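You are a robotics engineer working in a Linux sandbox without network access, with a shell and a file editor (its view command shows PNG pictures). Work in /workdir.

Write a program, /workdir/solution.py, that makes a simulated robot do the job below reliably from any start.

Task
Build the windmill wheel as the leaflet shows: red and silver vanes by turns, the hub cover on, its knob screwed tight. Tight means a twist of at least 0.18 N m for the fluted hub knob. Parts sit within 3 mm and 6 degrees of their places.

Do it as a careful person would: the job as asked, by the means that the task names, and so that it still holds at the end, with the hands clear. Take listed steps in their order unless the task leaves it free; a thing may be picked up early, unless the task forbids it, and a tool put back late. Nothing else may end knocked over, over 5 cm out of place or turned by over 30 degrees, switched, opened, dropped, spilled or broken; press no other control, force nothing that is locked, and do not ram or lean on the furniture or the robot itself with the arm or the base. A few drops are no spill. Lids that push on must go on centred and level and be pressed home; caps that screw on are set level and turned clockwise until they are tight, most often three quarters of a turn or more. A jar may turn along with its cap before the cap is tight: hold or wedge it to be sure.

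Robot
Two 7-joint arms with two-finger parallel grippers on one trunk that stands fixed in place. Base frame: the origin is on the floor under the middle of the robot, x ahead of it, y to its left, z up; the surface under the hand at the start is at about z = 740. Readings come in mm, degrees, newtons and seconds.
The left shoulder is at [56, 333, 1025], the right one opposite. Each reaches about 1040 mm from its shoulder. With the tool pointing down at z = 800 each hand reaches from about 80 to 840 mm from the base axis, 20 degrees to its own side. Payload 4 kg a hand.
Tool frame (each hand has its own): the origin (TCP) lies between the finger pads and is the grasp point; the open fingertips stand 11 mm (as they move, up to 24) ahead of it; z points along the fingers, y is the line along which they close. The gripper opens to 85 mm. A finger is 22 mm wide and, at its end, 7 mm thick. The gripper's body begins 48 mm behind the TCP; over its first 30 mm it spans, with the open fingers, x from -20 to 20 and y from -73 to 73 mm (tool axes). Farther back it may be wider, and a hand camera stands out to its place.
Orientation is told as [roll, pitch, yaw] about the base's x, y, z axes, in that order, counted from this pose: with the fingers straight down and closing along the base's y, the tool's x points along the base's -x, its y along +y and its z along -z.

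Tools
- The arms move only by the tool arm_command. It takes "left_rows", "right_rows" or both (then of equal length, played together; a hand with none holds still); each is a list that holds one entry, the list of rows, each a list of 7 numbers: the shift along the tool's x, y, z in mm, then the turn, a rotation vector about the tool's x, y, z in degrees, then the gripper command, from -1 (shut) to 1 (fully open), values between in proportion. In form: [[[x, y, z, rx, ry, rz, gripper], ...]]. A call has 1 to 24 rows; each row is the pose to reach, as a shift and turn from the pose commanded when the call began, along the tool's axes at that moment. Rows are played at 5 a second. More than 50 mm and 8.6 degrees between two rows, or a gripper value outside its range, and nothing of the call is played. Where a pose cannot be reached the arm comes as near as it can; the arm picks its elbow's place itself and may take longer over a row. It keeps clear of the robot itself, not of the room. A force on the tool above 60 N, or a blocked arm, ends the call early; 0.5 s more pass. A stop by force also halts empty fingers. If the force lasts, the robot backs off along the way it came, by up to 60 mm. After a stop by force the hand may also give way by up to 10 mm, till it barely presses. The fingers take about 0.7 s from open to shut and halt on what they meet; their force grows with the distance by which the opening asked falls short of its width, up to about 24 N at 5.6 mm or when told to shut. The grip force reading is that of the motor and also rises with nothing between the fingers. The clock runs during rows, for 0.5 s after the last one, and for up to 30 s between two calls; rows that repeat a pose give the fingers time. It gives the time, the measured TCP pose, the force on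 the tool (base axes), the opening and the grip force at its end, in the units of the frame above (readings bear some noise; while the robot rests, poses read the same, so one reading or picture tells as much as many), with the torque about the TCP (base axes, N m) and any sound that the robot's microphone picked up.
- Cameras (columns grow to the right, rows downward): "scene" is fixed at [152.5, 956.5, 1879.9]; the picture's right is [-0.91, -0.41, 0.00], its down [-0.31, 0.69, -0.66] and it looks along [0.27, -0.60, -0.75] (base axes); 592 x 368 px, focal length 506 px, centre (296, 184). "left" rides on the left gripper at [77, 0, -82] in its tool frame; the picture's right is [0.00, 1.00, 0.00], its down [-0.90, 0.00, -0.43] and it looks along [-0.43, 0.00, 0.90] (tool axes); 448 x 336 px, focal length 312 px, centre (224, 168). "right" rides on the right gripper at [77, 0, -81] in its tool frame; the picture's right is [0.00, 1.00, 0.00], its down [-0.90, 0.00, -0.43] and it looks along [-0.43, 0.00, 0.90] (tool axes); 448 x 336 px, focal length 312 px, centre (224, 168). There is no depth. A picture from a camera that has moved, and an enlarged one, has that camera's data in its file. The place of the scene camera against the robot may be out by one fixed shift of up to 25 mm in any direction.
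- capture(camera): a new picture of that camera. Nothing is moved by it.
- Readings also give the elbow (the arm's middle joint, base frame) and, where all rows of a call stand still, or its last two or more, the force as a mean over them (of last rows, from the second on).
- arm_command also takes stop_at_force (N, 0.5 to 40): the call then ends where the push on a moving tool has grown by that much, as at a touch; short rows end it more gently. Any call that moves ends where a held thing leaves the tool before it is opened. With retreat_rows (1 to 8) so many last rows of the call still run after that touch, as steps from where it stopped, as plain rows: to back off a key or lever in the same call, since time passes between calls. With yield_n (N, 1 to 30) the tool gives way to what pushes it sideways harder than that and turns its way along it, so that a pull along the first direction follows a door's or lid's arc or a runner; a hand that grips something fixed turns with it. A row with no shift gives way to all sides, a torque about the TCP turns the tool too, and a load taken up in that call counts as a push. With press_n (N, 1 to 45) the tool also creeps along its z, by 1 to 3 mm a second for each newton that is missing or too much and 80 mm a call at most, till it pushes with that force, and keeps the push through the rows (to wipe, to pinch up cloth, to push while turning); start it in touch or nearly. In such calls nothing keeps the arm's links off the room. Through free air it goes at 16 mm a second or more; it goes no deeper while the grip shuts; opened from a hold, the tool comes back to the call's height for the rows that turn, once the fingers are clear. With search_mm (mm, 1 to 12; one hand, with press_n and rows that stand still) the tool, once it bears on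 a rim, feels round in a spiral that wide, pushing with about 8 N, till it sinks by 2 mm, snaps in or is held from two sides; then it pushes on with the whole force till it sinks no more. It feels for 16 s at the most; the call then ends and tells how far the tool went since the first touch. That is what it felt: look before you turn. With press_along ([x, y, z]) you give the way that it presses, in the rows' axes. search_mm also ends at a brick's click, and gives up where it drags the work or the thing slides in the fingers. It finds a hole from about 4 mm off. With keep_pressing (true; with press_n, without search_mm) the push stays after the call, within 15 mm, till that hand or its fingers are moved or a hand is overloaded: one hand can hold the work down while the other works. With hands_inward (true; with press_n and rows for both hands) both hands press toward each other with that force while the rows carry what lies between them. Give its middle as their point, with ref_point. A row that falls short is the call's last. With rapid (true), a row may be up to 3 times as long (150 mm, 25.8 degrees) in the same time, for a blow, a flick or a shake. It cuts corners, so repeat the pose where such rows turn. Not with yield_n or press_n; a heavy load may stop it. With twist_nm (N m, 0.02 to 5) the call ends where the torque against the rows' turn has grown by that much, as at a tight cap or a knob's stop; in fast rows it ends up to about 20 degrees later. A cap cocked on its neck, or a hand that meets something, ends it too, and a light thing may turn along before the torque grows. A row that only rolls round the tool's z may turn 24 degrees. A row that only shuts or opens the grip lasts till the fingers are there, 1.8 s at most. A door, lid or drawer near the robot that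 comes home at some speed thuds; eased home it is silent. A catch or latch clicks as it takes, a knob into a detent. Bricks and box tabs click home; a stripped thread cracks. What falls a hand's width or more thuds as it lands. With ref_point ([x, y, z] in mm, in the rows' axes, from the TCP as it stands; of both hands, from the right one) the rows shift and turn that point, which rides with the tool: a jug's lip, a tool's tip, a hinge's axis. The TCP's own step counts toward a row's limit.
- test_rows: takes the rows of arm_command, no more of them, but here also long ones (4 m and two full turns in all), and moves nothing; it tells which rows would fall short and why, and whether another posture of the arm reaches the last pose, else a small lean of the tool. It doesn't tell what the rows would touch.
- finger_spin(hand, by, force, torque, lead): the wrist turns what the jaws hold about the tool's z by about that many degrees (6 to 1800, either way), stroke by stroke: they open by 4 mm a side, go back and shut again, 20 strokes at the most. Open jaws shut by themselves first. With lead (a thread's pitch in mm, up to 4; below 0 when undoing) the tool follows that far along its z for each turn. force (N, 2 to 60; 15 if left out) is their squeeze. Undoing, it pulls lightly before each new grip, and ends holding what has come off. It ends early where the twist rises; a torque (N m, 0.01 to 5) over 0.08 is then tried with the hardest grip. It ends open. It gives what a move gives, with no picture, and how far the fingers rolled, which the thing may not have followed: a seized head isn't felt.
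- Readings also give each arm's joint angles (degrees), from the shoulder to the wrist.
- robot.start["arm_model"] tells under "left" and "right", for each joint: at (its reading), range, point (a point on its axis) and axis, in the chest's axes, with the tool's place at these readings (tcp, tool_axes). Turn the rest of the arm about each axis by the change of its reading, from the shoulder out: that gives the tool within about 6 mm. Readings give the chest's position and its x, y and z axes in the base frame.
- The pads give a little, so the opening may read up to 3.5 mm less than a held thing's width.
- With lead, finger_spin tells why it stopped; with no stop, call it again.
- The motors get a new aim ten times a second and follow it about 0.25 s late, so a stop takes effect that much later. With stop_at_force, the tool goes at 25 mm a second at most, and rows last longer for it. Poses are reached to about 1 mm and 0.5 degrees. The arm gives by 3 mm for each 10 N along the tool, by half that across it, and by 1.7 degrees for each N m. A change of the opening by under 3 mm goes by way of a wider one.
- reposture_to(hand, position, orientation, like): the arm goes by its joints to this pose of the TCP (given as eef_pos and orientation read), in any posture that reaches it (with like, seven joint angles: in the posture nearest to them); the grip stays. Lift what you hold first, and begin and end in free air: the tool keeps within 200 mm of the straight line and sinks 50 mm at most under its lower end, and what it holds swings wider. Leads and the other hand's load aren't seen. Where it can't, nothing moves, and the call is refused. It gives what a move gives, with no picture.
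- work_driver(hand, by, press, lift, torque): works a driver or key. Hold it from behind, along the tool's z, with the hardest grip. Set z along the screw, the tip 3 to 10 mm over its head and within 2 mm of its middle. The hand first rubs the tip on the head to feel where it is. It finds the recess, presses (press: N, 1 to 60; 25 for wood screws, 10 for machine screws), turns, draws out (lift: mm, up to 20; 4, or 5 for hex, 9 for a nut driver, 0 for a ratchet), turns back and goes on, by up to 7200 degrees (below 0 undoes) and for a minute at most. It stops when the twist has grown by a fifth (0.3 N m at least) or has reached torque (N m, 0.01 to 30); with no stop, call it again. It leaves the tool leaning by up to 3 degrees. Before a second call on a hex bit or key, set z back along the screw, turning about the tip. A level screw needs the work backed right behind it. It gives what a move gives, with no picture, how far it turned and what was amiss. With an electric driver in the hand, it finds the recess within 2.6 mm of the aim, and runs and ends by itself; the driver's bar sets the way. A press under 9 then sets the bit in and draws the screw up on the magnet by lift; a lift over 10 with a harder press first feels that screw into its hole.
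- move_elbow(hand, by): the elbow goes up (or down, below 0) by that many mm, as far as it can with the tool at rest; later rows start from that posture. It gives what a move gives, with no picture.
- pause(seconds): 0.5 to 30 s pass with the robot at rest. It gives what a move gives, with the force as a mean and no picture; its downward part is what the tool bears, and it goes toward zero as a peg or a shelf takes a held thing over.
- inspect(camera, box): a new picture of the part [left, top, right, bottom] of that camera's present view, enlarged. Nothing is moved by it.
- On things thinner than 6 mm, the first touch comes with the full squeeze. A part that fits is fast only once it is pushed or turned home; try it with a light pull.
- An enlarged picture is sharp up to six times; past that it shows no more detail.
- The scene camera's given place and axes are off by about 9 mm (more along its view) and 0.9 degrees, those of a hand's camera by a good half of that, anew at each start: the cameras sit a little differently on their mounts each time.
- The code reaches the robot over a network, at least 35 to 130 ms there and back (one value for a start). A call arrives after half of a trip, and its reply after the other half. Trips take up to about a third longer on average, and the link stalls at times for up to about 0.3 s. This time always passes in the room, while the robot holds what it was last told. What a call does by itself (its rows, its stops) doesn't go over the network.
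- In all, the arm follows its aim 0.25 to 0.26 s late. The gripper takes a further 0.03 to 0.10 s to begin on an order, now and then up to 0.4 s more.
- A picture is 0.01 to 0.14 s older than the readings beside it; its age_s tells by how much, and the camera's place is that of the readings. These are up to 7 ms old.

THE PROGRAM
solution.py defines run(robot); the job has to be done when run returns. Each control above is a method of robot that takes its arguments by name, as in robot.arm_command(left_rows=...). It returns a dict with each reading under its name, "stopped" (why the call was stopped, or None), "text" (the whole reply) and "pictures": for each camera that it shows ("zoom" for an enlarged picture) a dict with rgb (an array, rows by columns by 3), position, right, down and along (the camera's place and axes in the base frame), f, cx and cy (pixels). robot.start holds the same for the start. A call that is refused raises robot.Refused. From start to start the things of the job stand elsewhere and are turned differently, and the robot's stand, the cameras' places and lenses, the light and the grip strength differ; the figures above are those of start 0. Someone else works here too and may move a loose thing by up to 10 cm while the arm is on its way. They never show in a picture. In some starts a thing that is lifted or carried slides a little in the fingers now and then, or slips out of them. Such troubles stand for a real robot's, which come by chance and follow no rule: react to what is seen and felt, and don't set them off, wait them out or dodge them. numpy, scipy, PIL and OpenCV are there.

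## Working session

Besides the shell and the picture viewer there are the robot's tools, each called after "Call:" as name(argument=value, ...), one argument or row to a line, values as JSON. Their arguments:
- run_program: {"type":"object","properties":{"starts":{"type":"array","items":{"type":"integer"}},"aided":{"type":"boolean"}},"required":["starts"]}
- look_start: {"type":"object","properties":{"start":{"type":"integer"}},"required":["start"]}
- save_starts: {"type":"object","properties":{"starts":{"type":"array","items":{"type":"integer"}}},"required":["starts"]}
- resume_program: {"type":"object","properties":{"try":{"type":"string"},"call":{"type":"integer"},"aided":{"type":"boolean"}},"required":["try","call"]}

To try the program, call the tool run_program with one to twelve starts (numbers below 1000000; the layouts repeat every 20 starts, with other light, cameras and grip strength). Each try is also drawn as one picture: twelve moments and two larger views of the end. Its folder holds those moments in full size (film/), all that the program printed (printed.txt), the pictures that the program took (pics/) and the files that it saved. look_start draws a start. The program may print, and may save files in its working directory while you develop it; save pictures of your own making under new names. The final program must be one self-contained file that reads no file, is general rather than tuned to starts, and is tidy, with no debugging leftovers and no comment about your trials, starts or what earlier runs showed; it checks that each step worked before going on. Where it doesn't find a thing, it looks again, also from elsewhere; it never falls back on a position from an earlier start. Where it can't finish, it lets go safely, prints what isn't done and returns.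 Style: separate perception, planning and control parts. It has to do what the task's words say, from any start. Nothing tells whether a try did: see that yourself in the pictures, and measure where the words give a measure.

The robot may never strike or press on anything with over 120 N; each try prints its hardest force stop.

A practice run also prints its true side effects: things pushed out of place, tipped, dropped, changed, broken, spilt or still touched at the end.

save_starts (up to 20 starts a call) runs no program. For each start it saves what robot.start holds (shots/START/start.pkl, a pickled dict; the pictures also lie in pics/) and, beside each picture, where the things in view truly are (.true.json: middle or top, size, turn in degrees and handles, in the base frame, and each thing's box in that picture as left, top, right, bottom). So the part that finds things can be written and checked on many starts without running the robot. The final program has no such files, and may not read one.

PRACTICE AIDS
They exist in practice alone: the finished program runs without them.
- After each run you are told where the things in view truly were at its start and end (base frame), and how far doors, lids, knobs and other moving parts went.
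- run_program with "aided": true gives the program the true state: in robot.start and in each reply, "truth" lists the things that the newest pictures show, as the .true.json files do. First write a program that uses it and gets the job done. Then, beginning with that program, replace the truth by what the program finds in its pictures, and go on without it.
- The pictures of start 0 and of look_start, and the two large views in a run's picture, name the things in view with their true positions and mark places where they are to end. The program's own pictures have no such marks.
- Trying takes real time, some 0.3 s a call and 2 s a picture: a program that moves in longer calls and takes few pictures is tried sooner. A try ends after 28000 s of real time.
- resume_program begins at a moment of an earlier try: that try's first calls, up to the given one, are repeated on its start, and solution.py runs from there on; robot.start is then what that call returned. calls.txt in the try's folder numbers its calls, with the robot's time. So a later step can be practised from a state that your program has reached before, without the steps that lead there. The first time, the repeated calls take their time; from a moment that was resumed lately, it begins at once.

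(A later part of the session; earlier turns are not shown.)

View /workdir/v/a.png

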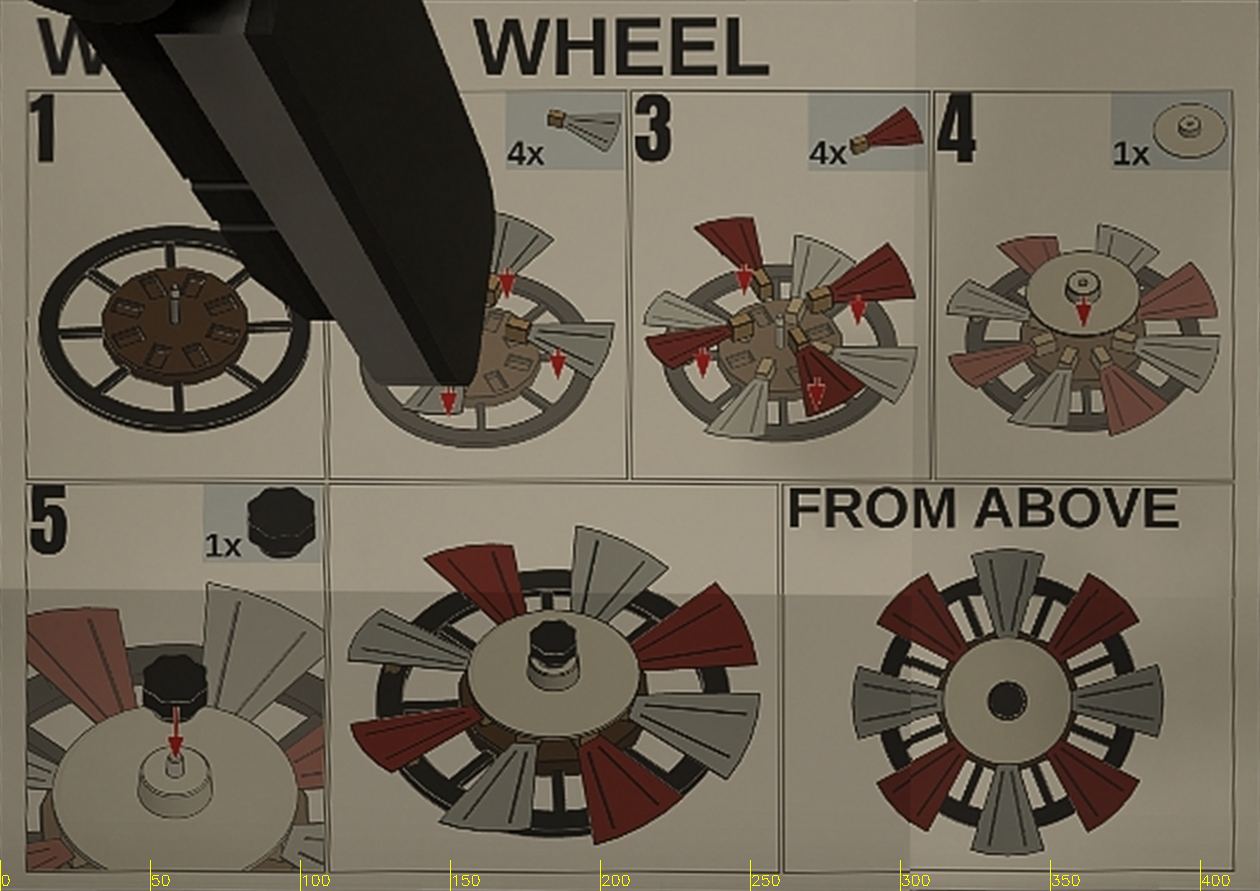

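```bash
cd /workdir && ls -la . src dev runs && cat src/1_geometry.py
```

```text
.:
total 52
drwxr-xr-x  9 agent agent 4096 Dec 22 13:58 .
drwxr-xr-x 22 root  root  4096 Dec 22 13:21 ..
drwxr-xr-x  2 agent agent 4096 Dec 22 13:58 dev
-rw-r--r--  1 agent agent  636 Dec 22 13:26 dump.py
drwxr-xr-x  2 agent agent 4096 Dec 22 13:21 pics
drwxr-xr-x  8 agent agent 4096 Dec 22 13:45 runs
drwxr-xr-x 22 agent agent 4096 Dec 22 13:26 shots
-rw-r--r--  1 agent agent 4747 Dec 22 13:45 solution.py
drwxr-xr-x  2 agent agent 4096 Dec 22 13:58 src
drwxr-xr-x  3 agent agent 4096 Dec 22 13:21 start0
drwxr-xr-x  2 agent agent 4096 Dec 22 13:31 v

dev:
total 48
drwxr-xr-x 2 agent agent 4096 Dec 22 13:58 .
drwxr-xr-x 9 agent agent 4096 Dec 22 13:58 ..
-rw-r--r-- 1 agent agent  659 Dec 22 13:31 a8.pkl
-rw-r--r-- 1 agent agent 4509 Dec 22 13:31 ba.py
-rw-r--r-- 1 agent agent  491 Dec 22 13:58 leaf.py
-rw-r--r-- 1 agent agent 2284 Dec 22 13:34 lib0.py
-rw-r--r-- 1 agent agent 1249 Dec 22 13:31 m1.py
-rw-r--r-- 1 agent agent  425 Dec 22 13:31 mont.py
-rw-r--r-- 1 agent agent  900 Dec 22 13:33 reach.py
-rw-r--r-- 1 agent agent 4941 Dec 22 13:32 tri.py

runs:
total 32
drwxr-xr-x 8 agent agent 4096 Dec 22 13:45 .
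drwxr-xr-x 9 agent agent 4096 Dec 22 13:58 ..
drwxr-xr-x 4 agent agent 4096 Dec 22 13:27 002_start4
drwxr-xr-x 4 agent agent 4096 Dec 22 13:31 003_start8
drwxr-xr-x 4 agent agent 4096 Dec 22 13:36 004_start8
drwxr-xr-x 4 agent agent 4096 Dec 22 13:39 005_start4
drwxr-xr-x 4 agent agent 4096 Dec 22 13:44 006_start4
drwxr-xr-x 4 agent agent 4096 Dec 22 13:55 007_start4

src:
total 12
drwxr-xr-x 2 agent agent 4096 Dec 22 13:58 .
drwxr-xr-x 9 agent agent 4096 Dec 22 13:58 ..
-rw-r--r-- 1 agent agent 2930 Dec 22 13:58 1_geometry.py
"""Builds the windmill wheel: silver vanes, red vanes, hub cover, knob.

The file has six parts: geometry, part models, perception, planning, control
and the job itself. Units are mm, degrees, N and N m; poses are 4 x 4 matrices
in the base frame.
"""
import itertools
from collections import namedtuple
from dataclasses import dataclass
from functools import cached_property

import cv2
import numpy as np
from scipy.ndimage import map_coordinates
from scipy.optimize import least_squares, linear_sum_assignment
from scipy.spatial.transform import Rotation

# =============================================================================
# Geometry
# =============================================================================

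X, Y, Z = np.eye(3)
inv = np.linalg.inv
norm = np.linalg.norm


def make_pose(position=(0, 0, 0), axes=np.eye(3)):
    pose = np.eye(4)
    pose[:3, :3], pose[:3, 3] = axes, position
    return pose


def shift(x, y, z):
    return make_pose((x, y, z))


def turn(vector):
    """The rotation about the origin that a rotation vector gives."""
    return make_pose(axes=Rotation.from_rotvec(vector, degrees=True).as_matrix())


def turn_about(point, vector):
    return shift(*point) @ turn(vector) @ shift(*-np.asarray(point))


def level_pose(position, yaw=0.0):
    return shift(*position) @ turn(yaw * Z)


def raised(pose, height):
    return shift(0, 0, height) @ pose


def place(pose):
    return pose[:3, 3].copy()


def apply(pose, points):
    return np.asarray(points, float) @ pose[:3, :3].T + pose[:3, 3]


def unit(vectors):
    return vectors / (norm(vectors, axis=-1, keepdims=True) + 1e-12)


def heading(angle):
    """Level unit vectors at these angles from the x axis."""
    angle = np.radians(angle)
    return np.stack([np.cos(angle), np.sin(angle), np.zeros_like(angle)], -1)


def bearing(vector):
    return np.degrees(np.arctan2(vector[1], vector[0]))


def wrap(angle, period=360.0):
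    return (angle + period / 2) % period - period / 2


def angle_between(a, b):
    return np.degrees(np.arccos(np.clip(unit(a) @ unit(b), -1, 1)))


def swing(a, b):
    """The shortest rotation vector that takes direction a to direction b."""
    return unit(np.cross(a, b)) * angle_between(a, b)


def rotation_vector(pose):
    return Rotation.from_matrix(pose[:3, :3]).as_rotvec(degrees=True)


def yaw_of(pose):
    return bearing(pose[:3, 0])


def tilt_of(pose):
    return angle_between(pose[:3, 2], Z)


def distance(a, b):
    return norm(place(a) - place(b))


def level_distance(a, b):
    return norm(a[:2, 3] - b[:2, 3])


def turn_between(a, b):
    return norm(rotation_vector(inv(a) @ b))


def blend(a, b, share):
    axes = a @ turn(share * rotation_vector(inv(a) @ b))
    return make_pose(place(a) + share * (place(b) - place(a)), axes[:3, :3])


def grid(xs, ys, zs):
    return np.stack(np.meshgrid(xs, ys, zs, indexing="ij"), -1).reshape(-1, 3).astype(float)
```

```bash
cd /workdir && cat dev/ba.py dev/tri.py dev/reach.py dev/lib0.py dump.py; cat solution.py
```

```text
import pickle,numpy as np,cv2,sys
from scipy.spatial.transform import Rotation as Rot
from scipy.optimize import least_squares
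from scipy.ndimage import map_coordinates, gaussian_filter
np.set_printoptions(precision=3,suppress=True,linewidth=160)
d='runs/003_start8/'
PS=[pickle.load(open(d+f'w{i}.pkl','rb')) for i in range(11)]
MODE=sys.argv[1]
C0=Rot.from_euler('xyz',[-25.5,0,90],degrees=True).as_matrix();T0=np.array([77,0,-81.7])
for P in PS:
    if MODE=='tool':
        P['C']=P['R']@C0;P['T']=P['p']+P['R']@T0
    else:
        P['C']=Rot.from_matrix(np.c_[P['right'],P['down'],P['along']]).as_matrix();P['T']=P['position']
    P['im']=gaussian_filter(P['rgb'].astype(float),(0.6,0.6,0))
par=dict(x=512,y=-32,yaw=1,tx=0,ty=0,tz=0,rx=0,ry=0,rz=0,f=312.5,k1=0,k2=0,cx=224,cy=168,zr=748,ri=104,ro=123,ah=62,zh=756,p0=31.5,p1=56.2,pw=7.8,sw=3.5,zs=747)
def proj(X,P,a,i):
    C=P['C']@Rot.from_rotvec([a['rx'],a['ry'],a['rz']],degrees=True).as_matrix()
    T=P['T']+P['C']@[a['tx'],a['ty'],a['tz']]+[a.get(f'dx{i}',0),a.get(f'dy{i}',0),a.get(f'dz{i}',0)]
    q=(X-T)@C;n=q[:,:2]/q[:,2:];r2=(n**2).sum(1,keepdims=True)
    return n*(1+a['k1']*r2+a['k2']*r2*r2)*a['f']+[a['cx']-.5,a['cy']-.5]
def model(a):
    X=[];N=[];K=[]
    t=np.radians(np.arange(0,45,3.)-21)
    e=np.c_[np.cos(t),np.sin(t),0*t]
    X.append(e*a['ro']+[0,0,a['zr']]);N.append(e);K+=[0]*len(t)
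    e=e[2:-2]
    X.append(e*a['ri']+[0,0,a['zr']]);N.append(-e);K+=[1]*len(e)
    s=np.linspace(-9,9,7)
    X.append(np.c_[a['ah']+0*s,s,a['zh']+0*s]);N.append([[1,0,0]]*7);K+=[2]*7
    s=np.linspace(-5,5,4)
    X.append(np.c_[a['p0']+0*s,s,a['zh']+0*s]);N.append([[1,0,0]]*4);K+=[3]*4
    X.append(np.c_[a['p1']+0*s,s,a['zh']+0*s]);N.append([[-1,0,0]]*4);K+=[3]*4
    s=np.linspace(36,53,6)
    for g in (1,-1):
        X.append(np.c_[s,g*a['pw']+0*s,a['zh']+0*s]);N.append([[0,-g,0]]*6);K+=[3]*6
    s=np.linspace(78,97,5);Q=Rot.from_euler('z',22.5,degrees=True).as_matrix()
    for g in (1,-1):
        X.append(np.c_[s,g*a['sw']+0*s,a['zs']+0*s]@Q.T);N.append(np.array([[0,g,0]]*5)@Q.T);K+=[4]*5
    X=np.vstack(X);N=np.vstack(N)
    Rs=Rot.from_euler('z',(a['yaw']+45*np.arange(8))[:,None],degrees=True).as_matrix()
    return np.vstack([X@R.T for R in Rs])+[a['x'],a['y'],0],np.vstack([N@R.T for R in Rs]),np.array(K*8)
def match(a,rng):
    X,N,K=model(a);M=[]
    for i,P in enumerate(PS):
        V=P['T']-X
        ok=((V*N).sum(1)/np.linalg.norm(V,axis=1)<-0.02)   # only occluding top edges
        u=proj(X,P,a,i);t=proj(X+np.cross(N,[0,0,1])*.1,P,a,i)-u;t/=np.linalg.norm(t,axis=1)[:,None]
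        n=np.c_[t[:,1],-t[:,0]];n*=np.sign(((proj(X+N*.1,P,a,i)-u)*n).sum(1))[:,None]
        ok&=(u[:,0]>5)&(u[:,0]<442)&(u[:,1]>5)&(u[:,1]<330)&~((u[:,1]>228)&((u[:,0]<140)|(u[:,0]>335)))
        s=np.arange(-rng,rng+.01,.25)
        Q=u[:,None]+n[:,None]*s[None,:,None]
        v=np.stack([map_coordinates(P['im'][...,c],[Q[...,1],Q[...,0]],order=3,mode='nearest') for c in range(3)],-1)
        g=np.gradient(v,axis=1)*4
        sc=np.where((K==3)[:,None],-g[...,0],g[...,2])
        j=sc[:,1:-1].argmax(1)+1;r=np.arange(len(j))
        A,B,C=sc[r,j-1],sc[r,j],sc[r,j+1]
        off=s[j]+.25*np.clip(.5*(A-C)/(A-2*B+C-1e-9),-1,1)
        ok&=(B>3)&(j>1)&(j<len(s)-2)
        M.append((ok,u[ok]+n[ok]*off[ok,None],n[ok]))
    return M
def solve(a,keys,M):
    def res(x):
        b=dict(a);b.update(zip(keys,x));X,N,K=model(b)
        return np.concatenate([((proj(X[ok],P,b,i)-m)*n).sum(1) for i,(P,(ok,m,n)) in enumerate(zip(PS,M))]+[[b[k]*.1 for k in keys if k[0]=='d']])
    r=least_squares(res,[a[k] for k in keys],loss='soft_l1',f_scale=.3,x_scale='jac',max_nfev=25)
    a=dict(a);a.update(zip(keys,r.x));print('mad',np.median(abs(r.fun)),len(r.fun),{k:round(float(a[k]),3) for k in keys});return a
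a=par
a['tx']=-4;a['ro']=117;a['ri']=99
k1='x y yaw tx ty tz rx ry rz ro ri ah'.split()
for rng in (12,8,5): a=solve(a,k1+['k1'],match(a,rng))
ks=[k for k in par if k not in('k2',)]
for rng in (4,2,2): a=solve(a,ks,match(a,rng))
pickle.dump(a,open('dev/a8.pkl','wb'))
a=solve(a,ks+['k2'],match(a,2))
ds=[f'd{c}{i}' for i in range(11) for c in 'xyz'];a.update({k:0 for k in ds})
M=match(a,2);a=solve(a,ks+ds+['k2'],M)
ims=[]
for i in (1,5,7,8):
    im=cv2.resize(PS[i]['rgb'],None,fx=2,fy=2,interpolation=cv2.INTER_CUBIC)
    for u in proj(model(a)[0],PS[i],a,i): cv2.circle(im,(int(u[0]*2+1),int(u[1]*2+1)),1,(0,255,0),-1)
    ims.append(im)
cv2.imwrite('v/a.png',np.vstack([np.hstack(ims[:2]),np.hstack(ims[2:])])[...,::-1])
import pickle,numpy as np,cv2,sys
from scipy.spatial.transform import Rotation as Rot
from scipy.optimize import least_squares
from scipy.ndimage import map_coordinates, gaussian_filter
np.set_printoptions(precision=2,suppress=True,linewidth=160)
d='runs/003_start8/'
a=pickle.load(open('dev/a8.pkl','rb'))
def load(n):
    P=pickle.load(open(d+n+'.pkl','rb'))
    C=Rot.from_matrix(np.c_[P['right'],P['down'],P['along']]).as_matrix()
    P['T']=P['position']+C@[a['tx'],a['ty'],a['tz']];P['C']=C@Rot.from_rotvec([a['rx'],a['ry'],a['rz']],degrees=True).as_matrix()
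    P['im']=gaussian_filter(P['rgb'].astype(float),(0.6,0.6,0))
    return P
def proj(X,P):
    q=(X-P['T'])@P['C'];return q[...,:2]/q[...,2:]*P['f']+[P['cx']-.5,P['cy']-.5]
def tri(obs):
    r=least_squares(lambda x:np.concatenate([proj(x,load(n))-u for n,u in obs]),[470,-340,760.]);return r.x,abs(r.fun).max()
print(tri([('v0',(180,237)),('v1',(166,297)),('v3',(329,260)),('v5',(336,97)),('v7',(306,211))]))
print(tri([('v0',(265,258)),('v1',(276,331)),('v3',(380,169)),('v5',(178,88)),('v7',(337,130))]))
PS=[load(f'v{i}') for i in (0,1,2,3,5,7,8)]
b=dict(x=423.2,y=-340.4,yaw=-6,hl=12,hw=7,h=24,zb=17,pitch=-12,w0=10,w1=35,x1=96,x2=100)
def model(b):
    X=[];T=[];K=[]
    def seg(p,q,n,k,m=.12):
        p=np.array(p,float);q=np.array(q,float);s=np.linspace(m,1-m,n)[:,None];X.append(p+(q-p)*s);T.append(np.tile((q-p)/np.linalg.norm(q-p),(n,1)));K.extend([k]*n)
    l,w,h=b['hl'],b['hw'],b['h']
    c=[(-l,-w),(l,-w),(l,w),(-l,w)]
    for i in range(4):
        seg((*c[i],h),(*c[(i+1)%4],h),8,i)
    for i in range(4):
        seg((*c[i],0),(*c[i],h),5,4+i)
    cp,sp=np.cos(np.radians(b['pitch'])),np.sin(np.radians(b['pitch']))
    B=lambda x,y:(x,y*cp,b['zb']+y*sp)
    seg(B(12,-b['w0']),B(b['x1'],-b['w1']),15,8,.05);seg(B(b['x1'],b['w1']),B(12,b['w0']),15,8,.05)
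    ys=np.linspace(-1,1,9)
    for y0,y1 in zip(ys,ys[1:]): seg(B(b['x2']+(b['x1']-b['x2'])*y0**2,y0*b['w1']),B(b['x2']+(b['x1']-b['x2'])*y1**2,y1*b['w1']),1,8,.5)
    R=Rot.from_euler('z',b['yaw'],degrees=True).as_matrix()
    return np.vstack(X)@R.T+[b['x'],b['y'],744],np.vstack(T)@R.T,np.array(K),R
def match(b,rng):
    X,T,K,R=model(b);M=[]
    for P in PS:
        c=R.T@(P['T']-[b['x'],b['y'],744])
        vis=[c[1]<-b['hw'],c[0]>b['hl'],c[1]>b['hw'],c[0]<-b['hl']]
        okk=[not v for v in vis]+[vis[i]!=vis[i-1] and i in(0,3) for i in range(4)]+[True]
        ok=np.array(okk)[K]
        u=proj(X,P);t=proj(X+T*.1,P)-u;t/=np.linalg.norm(t,axis=1)[:,None];n=np.c_[t[:,1],-t[:,0]]
        ok&=(u[:,0]>5)&(u[:,0]<442)&(u[:,1]>5)&(u[:,1]<330)
        s=np.arange(-rng,rng+.01,.25);Q=u[:,None]+n[:,None]*s[None,:,None]
        v=np.stack([map_coordinates(P['im'][...,c],[Q[...,1],Q[...,0]],order=3,mode='nearest') for c in range(3)],-1)
        g=np.gradient(v,axis=1)*4
        sc=np.where((K==8)[:,None],abs(g[...,0]-g[...,1]),abs(g[...,1]-g[...,2]))
        j=sc[:,1:-1].argmax(1)+1;r=np.arange(len(j));A,B,C=sc[r,j-1],sc[r,j],sc[r,j+1]
        off=s[j]+.25*np.clip(.5*(A-C)/(A-2*B+C-1e-9),-1,1)
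        ok&=(B>1.5)&(j>1)&(j<len(s)-2)
        M.append((ok,u[ok]+n[ok]*off[ok,None],n[ok]))
    return M
keys=list(b)
for rng in (8,5,3,2):
    M=match(b,rng)
    def res(x):
        X=model(dict(zip(keys,x)))[0]
        return np.concatenate([((proj(X[ok],P)-m)*n).sum(1) for P,(ok,m,n) in zip(PS,M)])
    r=least_squares(res,list(b.values()),loss='soft_l1',f_scale=.3);b=dict(zip(keys,r.x));print(np.median(abs(r.fun)),{k:round(float(v),2) for k,v in b.items()})
ims=[]
for n in ('v1','v3','v4','v6'):
    P=load(n);im=cv2.resize(P['rgb'],None,fx=2,fy=2,interpolation=cv2.INTER_CUBIC);im=(255*(im/255)**.7).astype('u1')
    X,_,_,R=model(b)
    F=np.array([[x,y,z] for x in (63,73) for y in (-7,7) for z in (0,14)])@R.T+[b['x'],b['y'],744]
    for u in proj(np.r_[X,F],P): cv2.circle(im,(int(u[0]*2+1),int(u[1]*2+1)),1,(0,255,0),-1)
    ims.append(im)
cv2.imwrite('v/a.png',np.vstack([np.hstack(ims[:2]),np.hstack(ims[2:])])[...,::-1])
# cover
def circ(P,c,r,z,t): return proj(np.c_[c[0]+r*np.cos(t),c[1]+r*np.sin(t),z+0*t],P)
PS=[load(f'c{i}') for i in range(3)]
for r0,z0 in ((60,747),(16,764),(4.3,764)):
    x=np.array([599,-316,r0,z0],float)
    for rng in (4,3,2):
        M=[]
        for P in PS:
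            t=np.linspace(0,2*np.pi,60,endpoint=False)
            if r0>10: t=t[(np.c_[np.cos(t),np.sin(t)]@(P['T'][:2]-x[:2]))<x[2]]
            u=circ(P,x,x[2],x[3],t);tt=circ(P,x,x[2],x[3],t+.001)-u;tt/=np.linalg.norm(tt,axis=1)[:,None];n=np.c_[tt[:,1],-tt[:,0]]
            s=np.arange(-rng,rng+.01,.1);Q=u[:,None]+n[:,None]*s[None,:,None]
            g=abs(np.gradient(map_coordinates(P['im'][...,1],[Q[...,1],Q[...,0]],order=3),axis=1))
            M.append((t,u+n*s[g.argmax(1)][:,None],n))
        r=least_squares(lambda x:np.concatenate([((circ(P,x,x[2],x[3],t)-m)*n).sum(1) for P,(t,m,n) in zip(PS,M)]),x,loss='cauchy',f_scale=.3);x=r.x
    print(x,np.median(abs(r.fun)))
import json,pickle,numpy as np
S={'L':np.array([60,330.]),'R':np.array([60,-330.])}
for s in range(20):
    th={}
    for c in ['scene','left','right']:
        for t in json.load(open(f'shots/{s}/pics/000_{c}.true.json'))['things']: th[(t['name'],tuple(t['centre']))]=t
    o=[];n=0
    for k,t in sorted(th.items()):
        p=np.array(t['centre'][:2])
        if t['name'].endswith('vane'):
            n+=1
            y=np.radians(t['yaw']);p=p-44*np.array([np.cos(y),np.sin(y)])
            d=min(np.linalg.norm(p-S[a]) for a in S)
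            if d>680 or d<360 or t['tilt']>8: o.append(f"{t['name'][:3]}{p.round()} d{d:.0f} y{t['yaw']:.0f} t{t['tilt']}")
        elif 'tray' not in t['name'] and 'leaf' not in t['name']:
            o.append(f"{t['name'].split()[-1]} "+'/'.join(f'{np.linalg.norm(p-S[a]):.0f}' for a in S)+(f" t{t['tilt']}" if t['tilt'] else ''))
    print(s,n,' | '.join(o))
import numpy as np, pickle, json
from scipy.spatial.transform import Rotation as Rot
from PIL import Image
R0=np.diag([-1.,1,-1])
def rot_of(o): return Rot.from_euler('xyz',o,degrees=True).as_matrix()@R0
def ori_of(R): return Rot.from_matrix(R@R0.T).as_euler('xyz',degrees=True)
class Arm:
    def __init__(s,robot,side):
        s.r=robot;s.side=side;s.g=1.;s.sync(robot.start)
    def sync(s,out):
        s.last=out
        s.p=np.array(out[s.side+'_eef_pos'],float);s.R=rot_of(out[s.side+'_orientation'])
    def rows(s,poses,**kw):
        rows=[]
        for p,R,g in poses:
            rows.append([*map(float,s.R.T@(p-s.p)),*map(float,Rot.from_matrix(s.R.T@R).as_rotvec(degrees=True)),float(g)])
        out=s.r.arm_command(**{s.side+'_rows':[rows]},**kw)
        s.g=poses[-1][2]
        s.sync(out)
        extra=[l for l in out['text'].split('\n') if not l.startswith(('left_','right_','chest','time','left joints','right joints'))]
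        if out['stopped'] or extra: print('   stopped',out['stopped'],extra)
        return out
    def move(s,p,o=None,g=None,step=45,rstep=8,**kw):
        p=np.array(p,float);R=s.R if o is None else rot_of(o);g=s.g if g is None else g
        rv=Rot.from_matrix(s.R.T@R).as_rotvec(degrees=True)
        n=int(max(1,np.ceil(np.linalg.norm(p-s.p)/step),np.ceil(np.linalg.norm(rv)/rstep)))
        P=[(s.p+(p-s.p)*k/n,s.R@Rot.from_rotvec(rv*k/n,degrees=True).as_matrix(),g) for k in range(1,n+1)]
        for i in range(0,n,24):
            out=s.rows(P[i:i+24],**kw)
            if out['stopped']: break
        print(s.side,'move',p,o,'err',np.round(s.p-p,1),np.round(Rot.from_matrix(s.R@R.T).as_rotvec(degrees=True),1),out[s.side+'_joint angles'],out[s.side+'_contact_force'],out[s.side+'_gripper_width'],out['time'])
        return out
    def shot(s,name,box=None):
        o=s.r.capture(camera=s.side) if box is None else s.r.inspect(camera=s.side,box=box)
        pic=dict(o['pictures'][s.side if box is None else 'zoom']);pic['p']=s.p;pic['R']=s.R;pic['truth']=o.get('truth');pic['w']=s.last[s.side+'_gripper_width'];pic['q']=s.last[s.side+'_joint angles']
        save(name,pic);return o
def save(name,pic):
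    Image.fromarray(np.asarray(pic['rgb']).astype(np.uint8)).save(name+'.png')
    pickle.dump(pic,open(name+'.pkl','wb'))
import json,pickle,sys
for s in range(20):
    th={}
    L=[]
    for c in ['scene','left','right']:
        for t in json.load(open(f'shots/{s}/pics/000_{c}.true.json'))['things']:
            k=(t['name'],tuple(t['centre']))
            th[k]=t
    st=pickle.load(open(f'shots/{s}/start.pkl','rb'))
    print('---',s, st['left_eef_pos'],st['right_eef_pos'],st['chest position'], st['pictures']['scene']['position'])
    for k,t in sorted(th.items()):
        print('  ',t['name'],t['centre'],t['size'],t['yaw'],t['tilt'],t['foot_top_z'],{a:b for a,b in t.items() if a not in ('name','centre','size','yaw','tilt','foot_top_z','box')})
import numpy as np, pickle, json
from scipy.spatial.transform import Rotation as Rot
from PIL import Image
R0=np.diag([-1.,1,-1])
def rot_of(o): return Rot.from_euler('xyz',o,degrees=True).as_matrix()@R0
def ori_of(R): return Rot.from_matrix(R@R0.T).as_euler('xyz',degrees=True)
class Arm:
    def __init__(s,robot,side):
        s.r=robot;s.side=side;s.g=1.;s.sync(robot.start)
    def sync(s,out):
        s.last=out
        s.p=np.array(out[s.side+'_eef_pos'],float);s.R=rot_of(out[s.side+'_orientation'])
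    def rows(s,poses,**kw):
        rows=[]
        for p,R,g in poses:
            rows.append([*map(float,s.R.T@(p-s.p)),*map(float,Rot.from_matrix(s.R.T@R).as_rotvec(degrees=True)),float(g)])
        out=s.r.arm_command(**{s.side+'_rows':[rows]},**kw)
        s.g=poses[-1][2]
        s.sync(out)
        extra=[l for l in out['text'].split('\n') if not l.startswith(('left_','right_','chest','time','left joints','right joints'))]
        if out['stopped'] or extra: print('   stopped',out['stopped'],extra)
        return out
    def move(s,p,o=None,g=None,step=45,rstep=8,**kw):
        p=np.array(p,float);R=s.R if o is None else rot_of(o);g=s.g if g is None else g
        rv=Rot.from_matrix(s.R.T@R).as_rotvec(degrees=True)
        n=int(max(1,np.ceil(np.linalg.norm(p-s.p)/step),np.ceil(np.linalg.norm(rv)/rstep)))
        P=[(s.p+(p-s.p)*k/n,s.R@Rot.from_rotvec(rv*k/n,degrees=True).as_matrix(),g) for k in range(1,n+1)]
        for i in range(0,n,24):
            out=s.rows(P[i:i+24],**kw)
            if out['stopped']: break
        print(s.side,'move',p,o,'err',np.round(s.p-p,1),np.round(Rot.from_matrix(s.R@R.T).as_rotvec(degrees=True),1),out[s.side+'_joint angles'],out[s.side+'_contact_force'],out[s.side+'_gripper_width'],out['time'])
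        return out
    def shot(s,name,box=None):
        o=s.r.capture(camera=s.side) if box is None else s.r.inspect(camera=s.side,box=box)
        pic=dict(o['pictures'][s.side if box is None else 'zoom']);pic['p']=s.p;pic['R']=s.R;pic['truth']=o.get('truth');pic['w']=s.last[s.side+'_gripper_width'];pic['q']=s.last[s.side+'_joint angles']
        save(name,pic);return o
def save(name,pic):
    Image.fromarray(np.asarray(pic['rgb']).astype(np.uint8)).save(name+'.png')
    pickle.dump(pic,open(name+'.pkl','wb'))
def run(robot):
    np.set_printoptions(precision=2,suppress=True)
    L=Arm(robot,'left');R=Arm(robot,'right');R.g=-1;L.g=-.5
    def get(o,name,near):
        c=[t for t in o['truth'] if t['name'].endswith(name)]
        t=min(c,key=lambda t:np.linalg.norm(np.array(t['centre'][:2])-near[:2]));print('    ',name,t['centre'],t['yaw'],t['tilt'],t['foot_top_z']);return np.array(t['centre']),t['yaw']
    def at(p,z): return [p[0],p[1],z]
    def show(A,o): print(A.p,ori_of(A.R),o.get(A.side+'_mean force',o[A.side+'_contact_force']),o[A.side+'_torque'],o[A.side+'_gripper_width'],o['time'],[l for l in o['text'].split('\n') if not l.startswith(('left_','right_','chest','time','left joints','right joints'))])
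    def grip(A,g): A.rows([(A.p,A.R,g)]);print('grip',A.last[A.side+'_gripper_width'],A.last[A.side+'_grip_force'],A.last[A.side+'_contact_force'])
    def raw(A,rows,**k):
        o=robot.arm_command(**{A.side+'_rows':[[list(r)+[A.g] for r in rows]]},**k);A.sync(o);show(A,o);return o
    A=R
    o=A.shot('c1');W,wy=get(o,'frame',A.p);C,_=get(o,'cover',W)
    for i in range(8):
        o=raw(A,[[0,0,3,0,0,0]]*4,stop_at_force=6);get(o,'cover',W)
    o=raw(A,[[0]*6]*10,press_n=10,search_mm=3);get(o,'cover',W);get(o,'frame',W)
    o=raw(A,[[0]*6]*10,press_n=10);get(o,'cover',W);get(o,'frame',W)
    grip(A,.2);A.move(at(A.p,860),step=15);o=A.shot('c2');W,wy=get(o,'frame',W);C,_=get(o,'cover',W)
    A.move(at(W+[0,-20,0],825),[0,-40,90]);A.shot('c3');A.shot('c4',[170,160,270,235])
    A.move([479,-400,900],[0,0,180])
    A=L
    A.move([644,311,850],[0,0,180],g=.2);C,_=get(A.shot('k0'),'knob',A.p)
    A.move(at(C,810),[0,0,180]);A.move(at(C,778),step=5);grip(A,-1);A.move(at(C,850),step=15)
    A.move(at(W,855),[0,0,180]);o=A.shot('k1');W,wy=get(o,'frame',W);C,_=get(o,'knob',W)
    P=A.p+W-C
    A.move(at(P,842),[0,0,180],step=5);A.shot('k2');o=A.move(at(P,825),step=1,stop_at_force=4);print(A.p);get(o,'knob',W)
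    o=raw(A,[[0]*6]*5,press_n=5);get(o,'knob',W)
    for i in range(4):
        o=raw(A,[[0,0,0,0,0,8*k] for k in range(1,9)],press_n=5,twist_nm=.15);get(o,'knob',W);get(o,'frame',W)
    o=raw(A,[[0,0,-2,0,0,0]]*4);get(o,'knob',W);get(o,'frame',W)
    o=raw(A,[[0,0,2,0,0,0]]*4);get(o,'knob',W);get(o,'frame',W)
    for i in range(6):
        o=robot.finger_spin(hand='left',by=360,force=20,torque=.25,lead=2);A.sync(o);show(A,o)
        get(o,'knob',W);get(o,'frame',W)
    A.g=.3
    A.move(at(A.p,880),step=15);A.shot('k4')
```

View /workdir/start0/pics/000_scene.png

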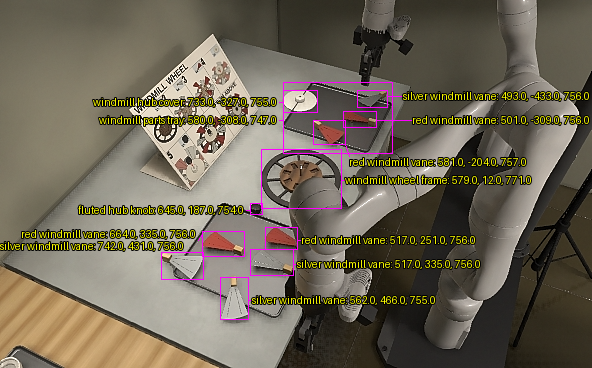

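```bash
cd /workdir && ls runs/006_start4 runs/003_start8 runs/007_start4 && cat dev/mont.py && python dump.py | head -60 && python dev/mont.py v/a.png 3 runs/006_start4/p0.png runs/006_start4/h1.png runs/006_start4/l2.png runs/006_start4/d3.png runs/006_start4/k0.png runs/006_start4/k0z.png runs/007_start4/k1.png runs/007_start4/c3.png runs/007_start4/k4.png
```

```text
runs/003_start8:
c0.pkl
c0.png
c1.pkl
c1.png
c2.pkl
c2.png
calls.txt
film
film.png
g0.pkl
g0.png
g1.pkl
g1.png
g2.pkl
g2.png
g3.pkl
g3.png
g4.pkl
g4.png
g5.pkl
g5.png
k0.pkl
k0.png
k1.pkl
k1.png
pics
printed.txt
solution.py
v0.pkl
v0.png
v1.pkl
v1.png
v2.pkl
v2.png
v3.pkl
v3.png
v4.pkl
v4.png
v5.pkl
v5.png
v6.pkl
v6.png
v7.pkl
v7.png
v8.pkl
v8.png
v9.pkl
v9.png
w0.pkl
w0.png
w1.pkl
w1.png
w10.pkl
w10.png
w2.pkl
w2.png
w3.pkl
w3.png
w4.pkl
w4.png
w5.pkl
w5.png
w6.pkl
w6.png
w7.pkl
w7.png
w8.pkl
w8.png
w9.pkl
w9.png

runs/006_start4:
c0.pkl
c0.png
c1.pkl
c1.png
c2.pkl
c2.png
c3.pkl
c3.png
c4.pkl
c4.png
calls.txt
d0.pkl
d0.png
d1.pkl
d1.png
d2.pkl
d2.png
d3.pkl
d3.png
d4.pkl
d4.png
d5.pkl
d5.png
film
film.png
h0.pkl
h0.png
h1.pkl
h1.png
h2.pkl
h2.png
h3.pkl
h3.png
h4.pkl
h4.png
h5.pkl
h5.png
k0.pkl
k0.png
k0z.pkl
k0z.png
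k1.pkl
k1.png
k2.pkl
k2.png
k3.pkl
k3.png
k4.pkl
k4.png
l0.pkl
l0.png
l1.pkl
l1.png
l2.pkl
l2.png
l3.pkl
l3.png
l4.pkl
l4.png
l5.pkl
l5.png
p0.pkl
p0.png
p1.pkl
p1.png
p2.pkl
p2.png
p3.pkl
p3.png
p4.pkl
p4.png
p5.pkl
p5.png
pics
printed.txt
s0.pkl
s0.png
s1.pkl
s1.png
s2.pkl
s2.png
s3.pkl
s3.png
solution.py

runs/007_start4:
c1.pkl
c1.png
c2.pkl
c2.png
c3.pkl
c3.png
c4.pkl
c4.png
calls.txt
film
film.png
k0.pkl
k0.png
k1.pkl
k1.png
k2.pkl
k2.png
k4.pkl
k4.png
pics
printed.txt
solution.py
import sys
from PIL import Image, ImageDraw
import os
out=sys.argv[1];cols=int(sys.argv[2]);fs=sys.argv[3:]
ims=[Image.open(f).convert('RGB') for f in fs]
w=max(i.width for i in ims);h=max(i.height for i in ims)
W=Image.new('RGB',(w*cols,h*((len(ims)+cols-1)//cols)))
for i,im in enumerate(ims):
    ImageDraw.Draw(im).text((2,2),os.path.basename(fs[i]),fill=(255,255,0))
    W.paste(im,(w*(i%cols),h*(i//cols)))
W.save(out)
--- 0 [294.4, 587.4, 1062.4] [439.3, -135.7, 1080.4] [-0.0, 0.0, 1024.7] [ 152.5  956.5 1879.9]
   fluted hub knob [645.0, 187.0, 754.0] [32.0, 32.0, 24.0] -113.0 16 [737.0, 772.0] {}
   red windmill vane [501.0, -309.0, 756.0] [112.0, 68.0, 25.0] 0.0 0 [744.0, 769.0] {}
   red windmill vane [517.0, 251.0, 756.0] [112.0, 68.0, 25.0] 0.0 0 [744.0, 769.0] {}
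   red windmill vane [581.0, -204.0, 757.0] [112.0, 68.0, 25.0] 156.0 5 [742.0, 773.0] {}
   red windmill vane [664.0, 335.0, 756.0] [112.0, 68.0, 25.0] 0.0 0 [744.0, 769.0] {}
   silver windmill vane [493.0, -433.0, 756.0] [112.0, 68.0, 25.0] 61.0 6 [737.0, 775.0] {}
   silver windmill vane [517.0, 335.0, 756.0] [112.0, 68.0, 25.0] 0.0 0 [744.0, 769.0] {}
   silver windmill vane [562.0, 466.0, 755.0] [112.0, 68.0, 25.0] 120.0 7 [737.0, 774.0] {}
   silver windmill vane [742.0, 431.0, 756.0] [112.0, 68.0, 25.0] -178.0 6 [737.0, 775.0] {}
   windmill hub cover [733.0, -327.0, 755.0] [120.0, 120.0, 20.0] 90.0 0 [745.0, 765.0] {}
   windmill parts tray [580.0, -308.0, 747.0] [270.0, 310.0, 14.0] -90.0 0 [740.0, 754.0] {}
   windmill wheel frame [579.0, 12.0, 771.0] [246.0, 246.0, 63.0] -84.0 0 [740.0, 803.0] {}
--- 1 [480.7, 402.6, 1023.9] [374.8, -32.2, 1061.3] [-0.0, 0.1, 1024.8] [ -54.7 1382.  1954.5]
   fluted hub knob [613.0, 325.0, 756.0] [32.0, 32.0, 24.0] -110.0 0 [744.0, 768.0] {}
   red windmill vane [361.0, -26.0, 752.0] [112.0, 68.0, 25.0] 0.0 0 [740.0, 765.0] {}
   red windmill vane [430.0, 273.0, 752.0] [112.0, 68.0, 25.0] -1.0 0 [740.0, 765.0] {}
   red windmill vane [461.0, -238.0, 756.0] [112.0, 68.0, 25.0] -4.0 0 [744.0, 769.0] {}
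   red windmill vane [564.0, 435.0, 756.0] [112.0, 68.0, 25.0] 0.0 0 [744.0, 769.0] {}
   silver windmill vane [417.0, 435.0, 756.0] [112.0, 68.0, 25.0] 0.0 0 [744.0, 769.0] {}
   silver windmill vane [443.0, -329.0, 756.0] [112.0, 68.0, 25.0] -171.0 0 [744.0, 769.0] {}
   silver windmill vane [456.0, 558.0, 756.0] [112.0, 68.0, 25.0] -47.0 6 [738.0, 775.0] {}
   silver windmill vane [609.0, 553.0, 756.0] [112.0, 68.0, 25.0] -77.0 7 [737.0, 775.0] {}
   windmill hub cover [616.0, -238.0, 754.0] [120.0, 120.0, 20.0] -4.0 0 [744.0, 764.0] {}
   windmill parts tray [539.0, -243.0, 747.0] [270.0, 310.0, 14.0] -94.0 0 [740.0, 754.0] {}
   windmill vane tray [495.0, 435.0, 747.0] [270.0, 310.0, 14.0] -90.0 0 [740.0, 754.0] {}
   windmill wheel frame [565.0, 91.0, 771.0] [246.0, 246.0, 63.0] 91.0 0 [740.0, 803.0] {}
--- 2 [498.1, 217.2, 1013.6] [428.9, -165.6, 1082.3] [0.0, -0.2, 1024.6] [ 220.3  790.  1424. ]
   fluted hub knob [687.0, 232.0, 756.0] [32.0, 32.0, 24.0] 114.0 0 [744.0, 768.0] {}
   red windmill vane [531.0, -212.0, 756.0] [112.0, 68.0, 25.0] 1.0 0 [744.0, 769.0] {}
   red windmill vane [532.0, -296.0, 756.0] [112.0, 68.0, 25.0] 1.0 0 [744.0, 769.0] {}
   red windmill vane [545.0, 255.0, 756.0] [112.0, 68.0, 25.0] 4.0 0 [744.0, 769.0] {}
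   red windmill vane [686.0, 348.0, 756.0] [112.0, 68.0, 25.0] 4.0 0 [744.0, 769.0] {}
   silver windmill vane [455.0, 491.0, 754.0] [112.0, 68.0, 25.0] 107.0 4 [738.0, 770.0] {}
   silver windmill vane [525.0, -455.0, 754.0] [112.0, 68.0, 25.0] -69.0 4 [738.0, 770.0] {}
   silver windmill vane [539.0, 339.0, 756.0] [112.0, 68.0, 25.0] 4.0 0 [744.0, 769.0] {}
   silver windmill vane [562.0, 470.0, 756.0] [112.0, 68.0, 25.0] -98.0 6 [737.0, 775.0] {}
   windmill hub cover [681.0, -270.0, 754.0] [120.0, 120.0, 20.0] -180.0 0 [744.0, 764.0] {}
   windmill parts tray [611.0, -294.0, 747.0] [270.0, 310.0, 14.0] -89.0 0 [740.0, 754.0] {}
   windmill vane tray [617.0, 344.0, 747.0] [270.0, 310.0, 14.0] -86.0 0 [740.0, 754.0] {}
   windmill wheel frame [597.0, 33.0, 771.0] [246.0, 246.0, 63.0] -176.0 0 [740.0, 803.0] {}
--- 3 [434.2, 150.9, 1069.0] [494.3, -226.4, 1059.8] [-0.1, -0.0, 1024.7] [-194.3  882.1 2204.5]
   fluted hub knob [679.0, 162.0, 756.0] [32.0, 32.0, 24.0] -93.0 0 [744.0, 768.0] {}
   red windmill vane [450.0, 189.0, 756.0] [112.0, 68.0, 25.0] 40.0 6 [737.0, 775.0] {}
   red windmill vane [530.0, -303.0, 756.0] [112.0, 68.0, 25.0] 2.0 0 [744.0, 769.0] {}
   red windmill vane [533.0, -387.0, 756.0] [112.0, 68.0, 25.0] 2.0 0 [744.0, 769.0] {}
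   red windmill vane [682.0, 278.0, 756.0] [112.0, 68.0, 25.0] -7.0 0 [744.0, 769.0] {}
   silver windmill vane [510.0, -531.0, 756.0] [112.0, 68.0, 25.0] 85.0 6 [738.0, 775.0] {}
   silver windmill vane [536.0, 295.0, 756.0] [112.0, 68.0, 25.0] -7.0 0 [744.0, 769.0] {}
   silver windmill vane [569.0, 422.0, 756.0] [112.0, 68.0, 25.0] -111.0 6 [737.0, 775.0] {}
   silver windmill vane [697.0, 374.0, 756.0] [112.0, 68.0, 25.0] -6.0 0 [744.0, 769.0] {}
   windmill hub cover [690.0, -422.0, 754.0] [120.0, 120.0, 20.0] 82.0 0 [744.0, 764.0] {}
   windmill parts tray [611.0, -385.0, 747.0] [270.0, 310.0, 14.0] -88.0 0 [740.0, 754.0] {}
   windmill vane tray [614.0, 286.0, 747.0] [270.0, 310.0, 14.0] -97.0 0 [740.0, 754.0] {}
   windmill wheel frame [664.0, -94.0, 771.0] [246.0, 246.0, 63.0] -174.0 0 [740.0, 803.0] {}
--- 4 [479.0, 256.4, 1075.5] [444.8, -115.7, 1088.0] [-0.1, -0.1, 1024.7] [ 123.   784.9 1396.7]
   fluted hub knob [644.0, 311.0, 756.0] [32.0, 32.0, 24.0] -117.0 0 [744.0, 768.0] {}
   red windmill vane [524.0, -280.0, 756.0] [112.0, 68.0, 25.0] 8.0 0 [744.0, 769.0] {}
   red windmill vane [526.0, 332.0, 756.0] [112.0, 68.0, 25.0] -6.0 0 [744.0, 769.0] {}
   red windmill vane [585.0, -157.0, 756.0] [112.0, 68.0, 25.0] 3.0 0 [744.0, 769.0] {}Traceback (most recent call last):
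  File "/workdir/dump.py", line 12, in <module>
    print('  ',t['name'],t['centre'],t['size'],t['yaw'],t['tilt'],t['foot_top_z'],{a:b for a,b in t.items() if a not in ('name','centre','size','yaw','tilt','foot_top_z','box')})
    ~~~~~^^^^^^^^^^^^^^^^^^^^^^^^^^^^^^^^^^^^^^^^^^^^^^^^^^^^^^^^^^^^^^^^^^^^^^^^^^^^^^^^^^^^^^^^^^^^^^^^^^^^^^^^^^^^^^^^^^^^^^^^^^^^^^^^^^^^^^^^^^^^^^^^^^^^^^^^^^^^^^^^^^^^^^^^^
BrokenPipeError: [Errno 32] Broken pipe
```

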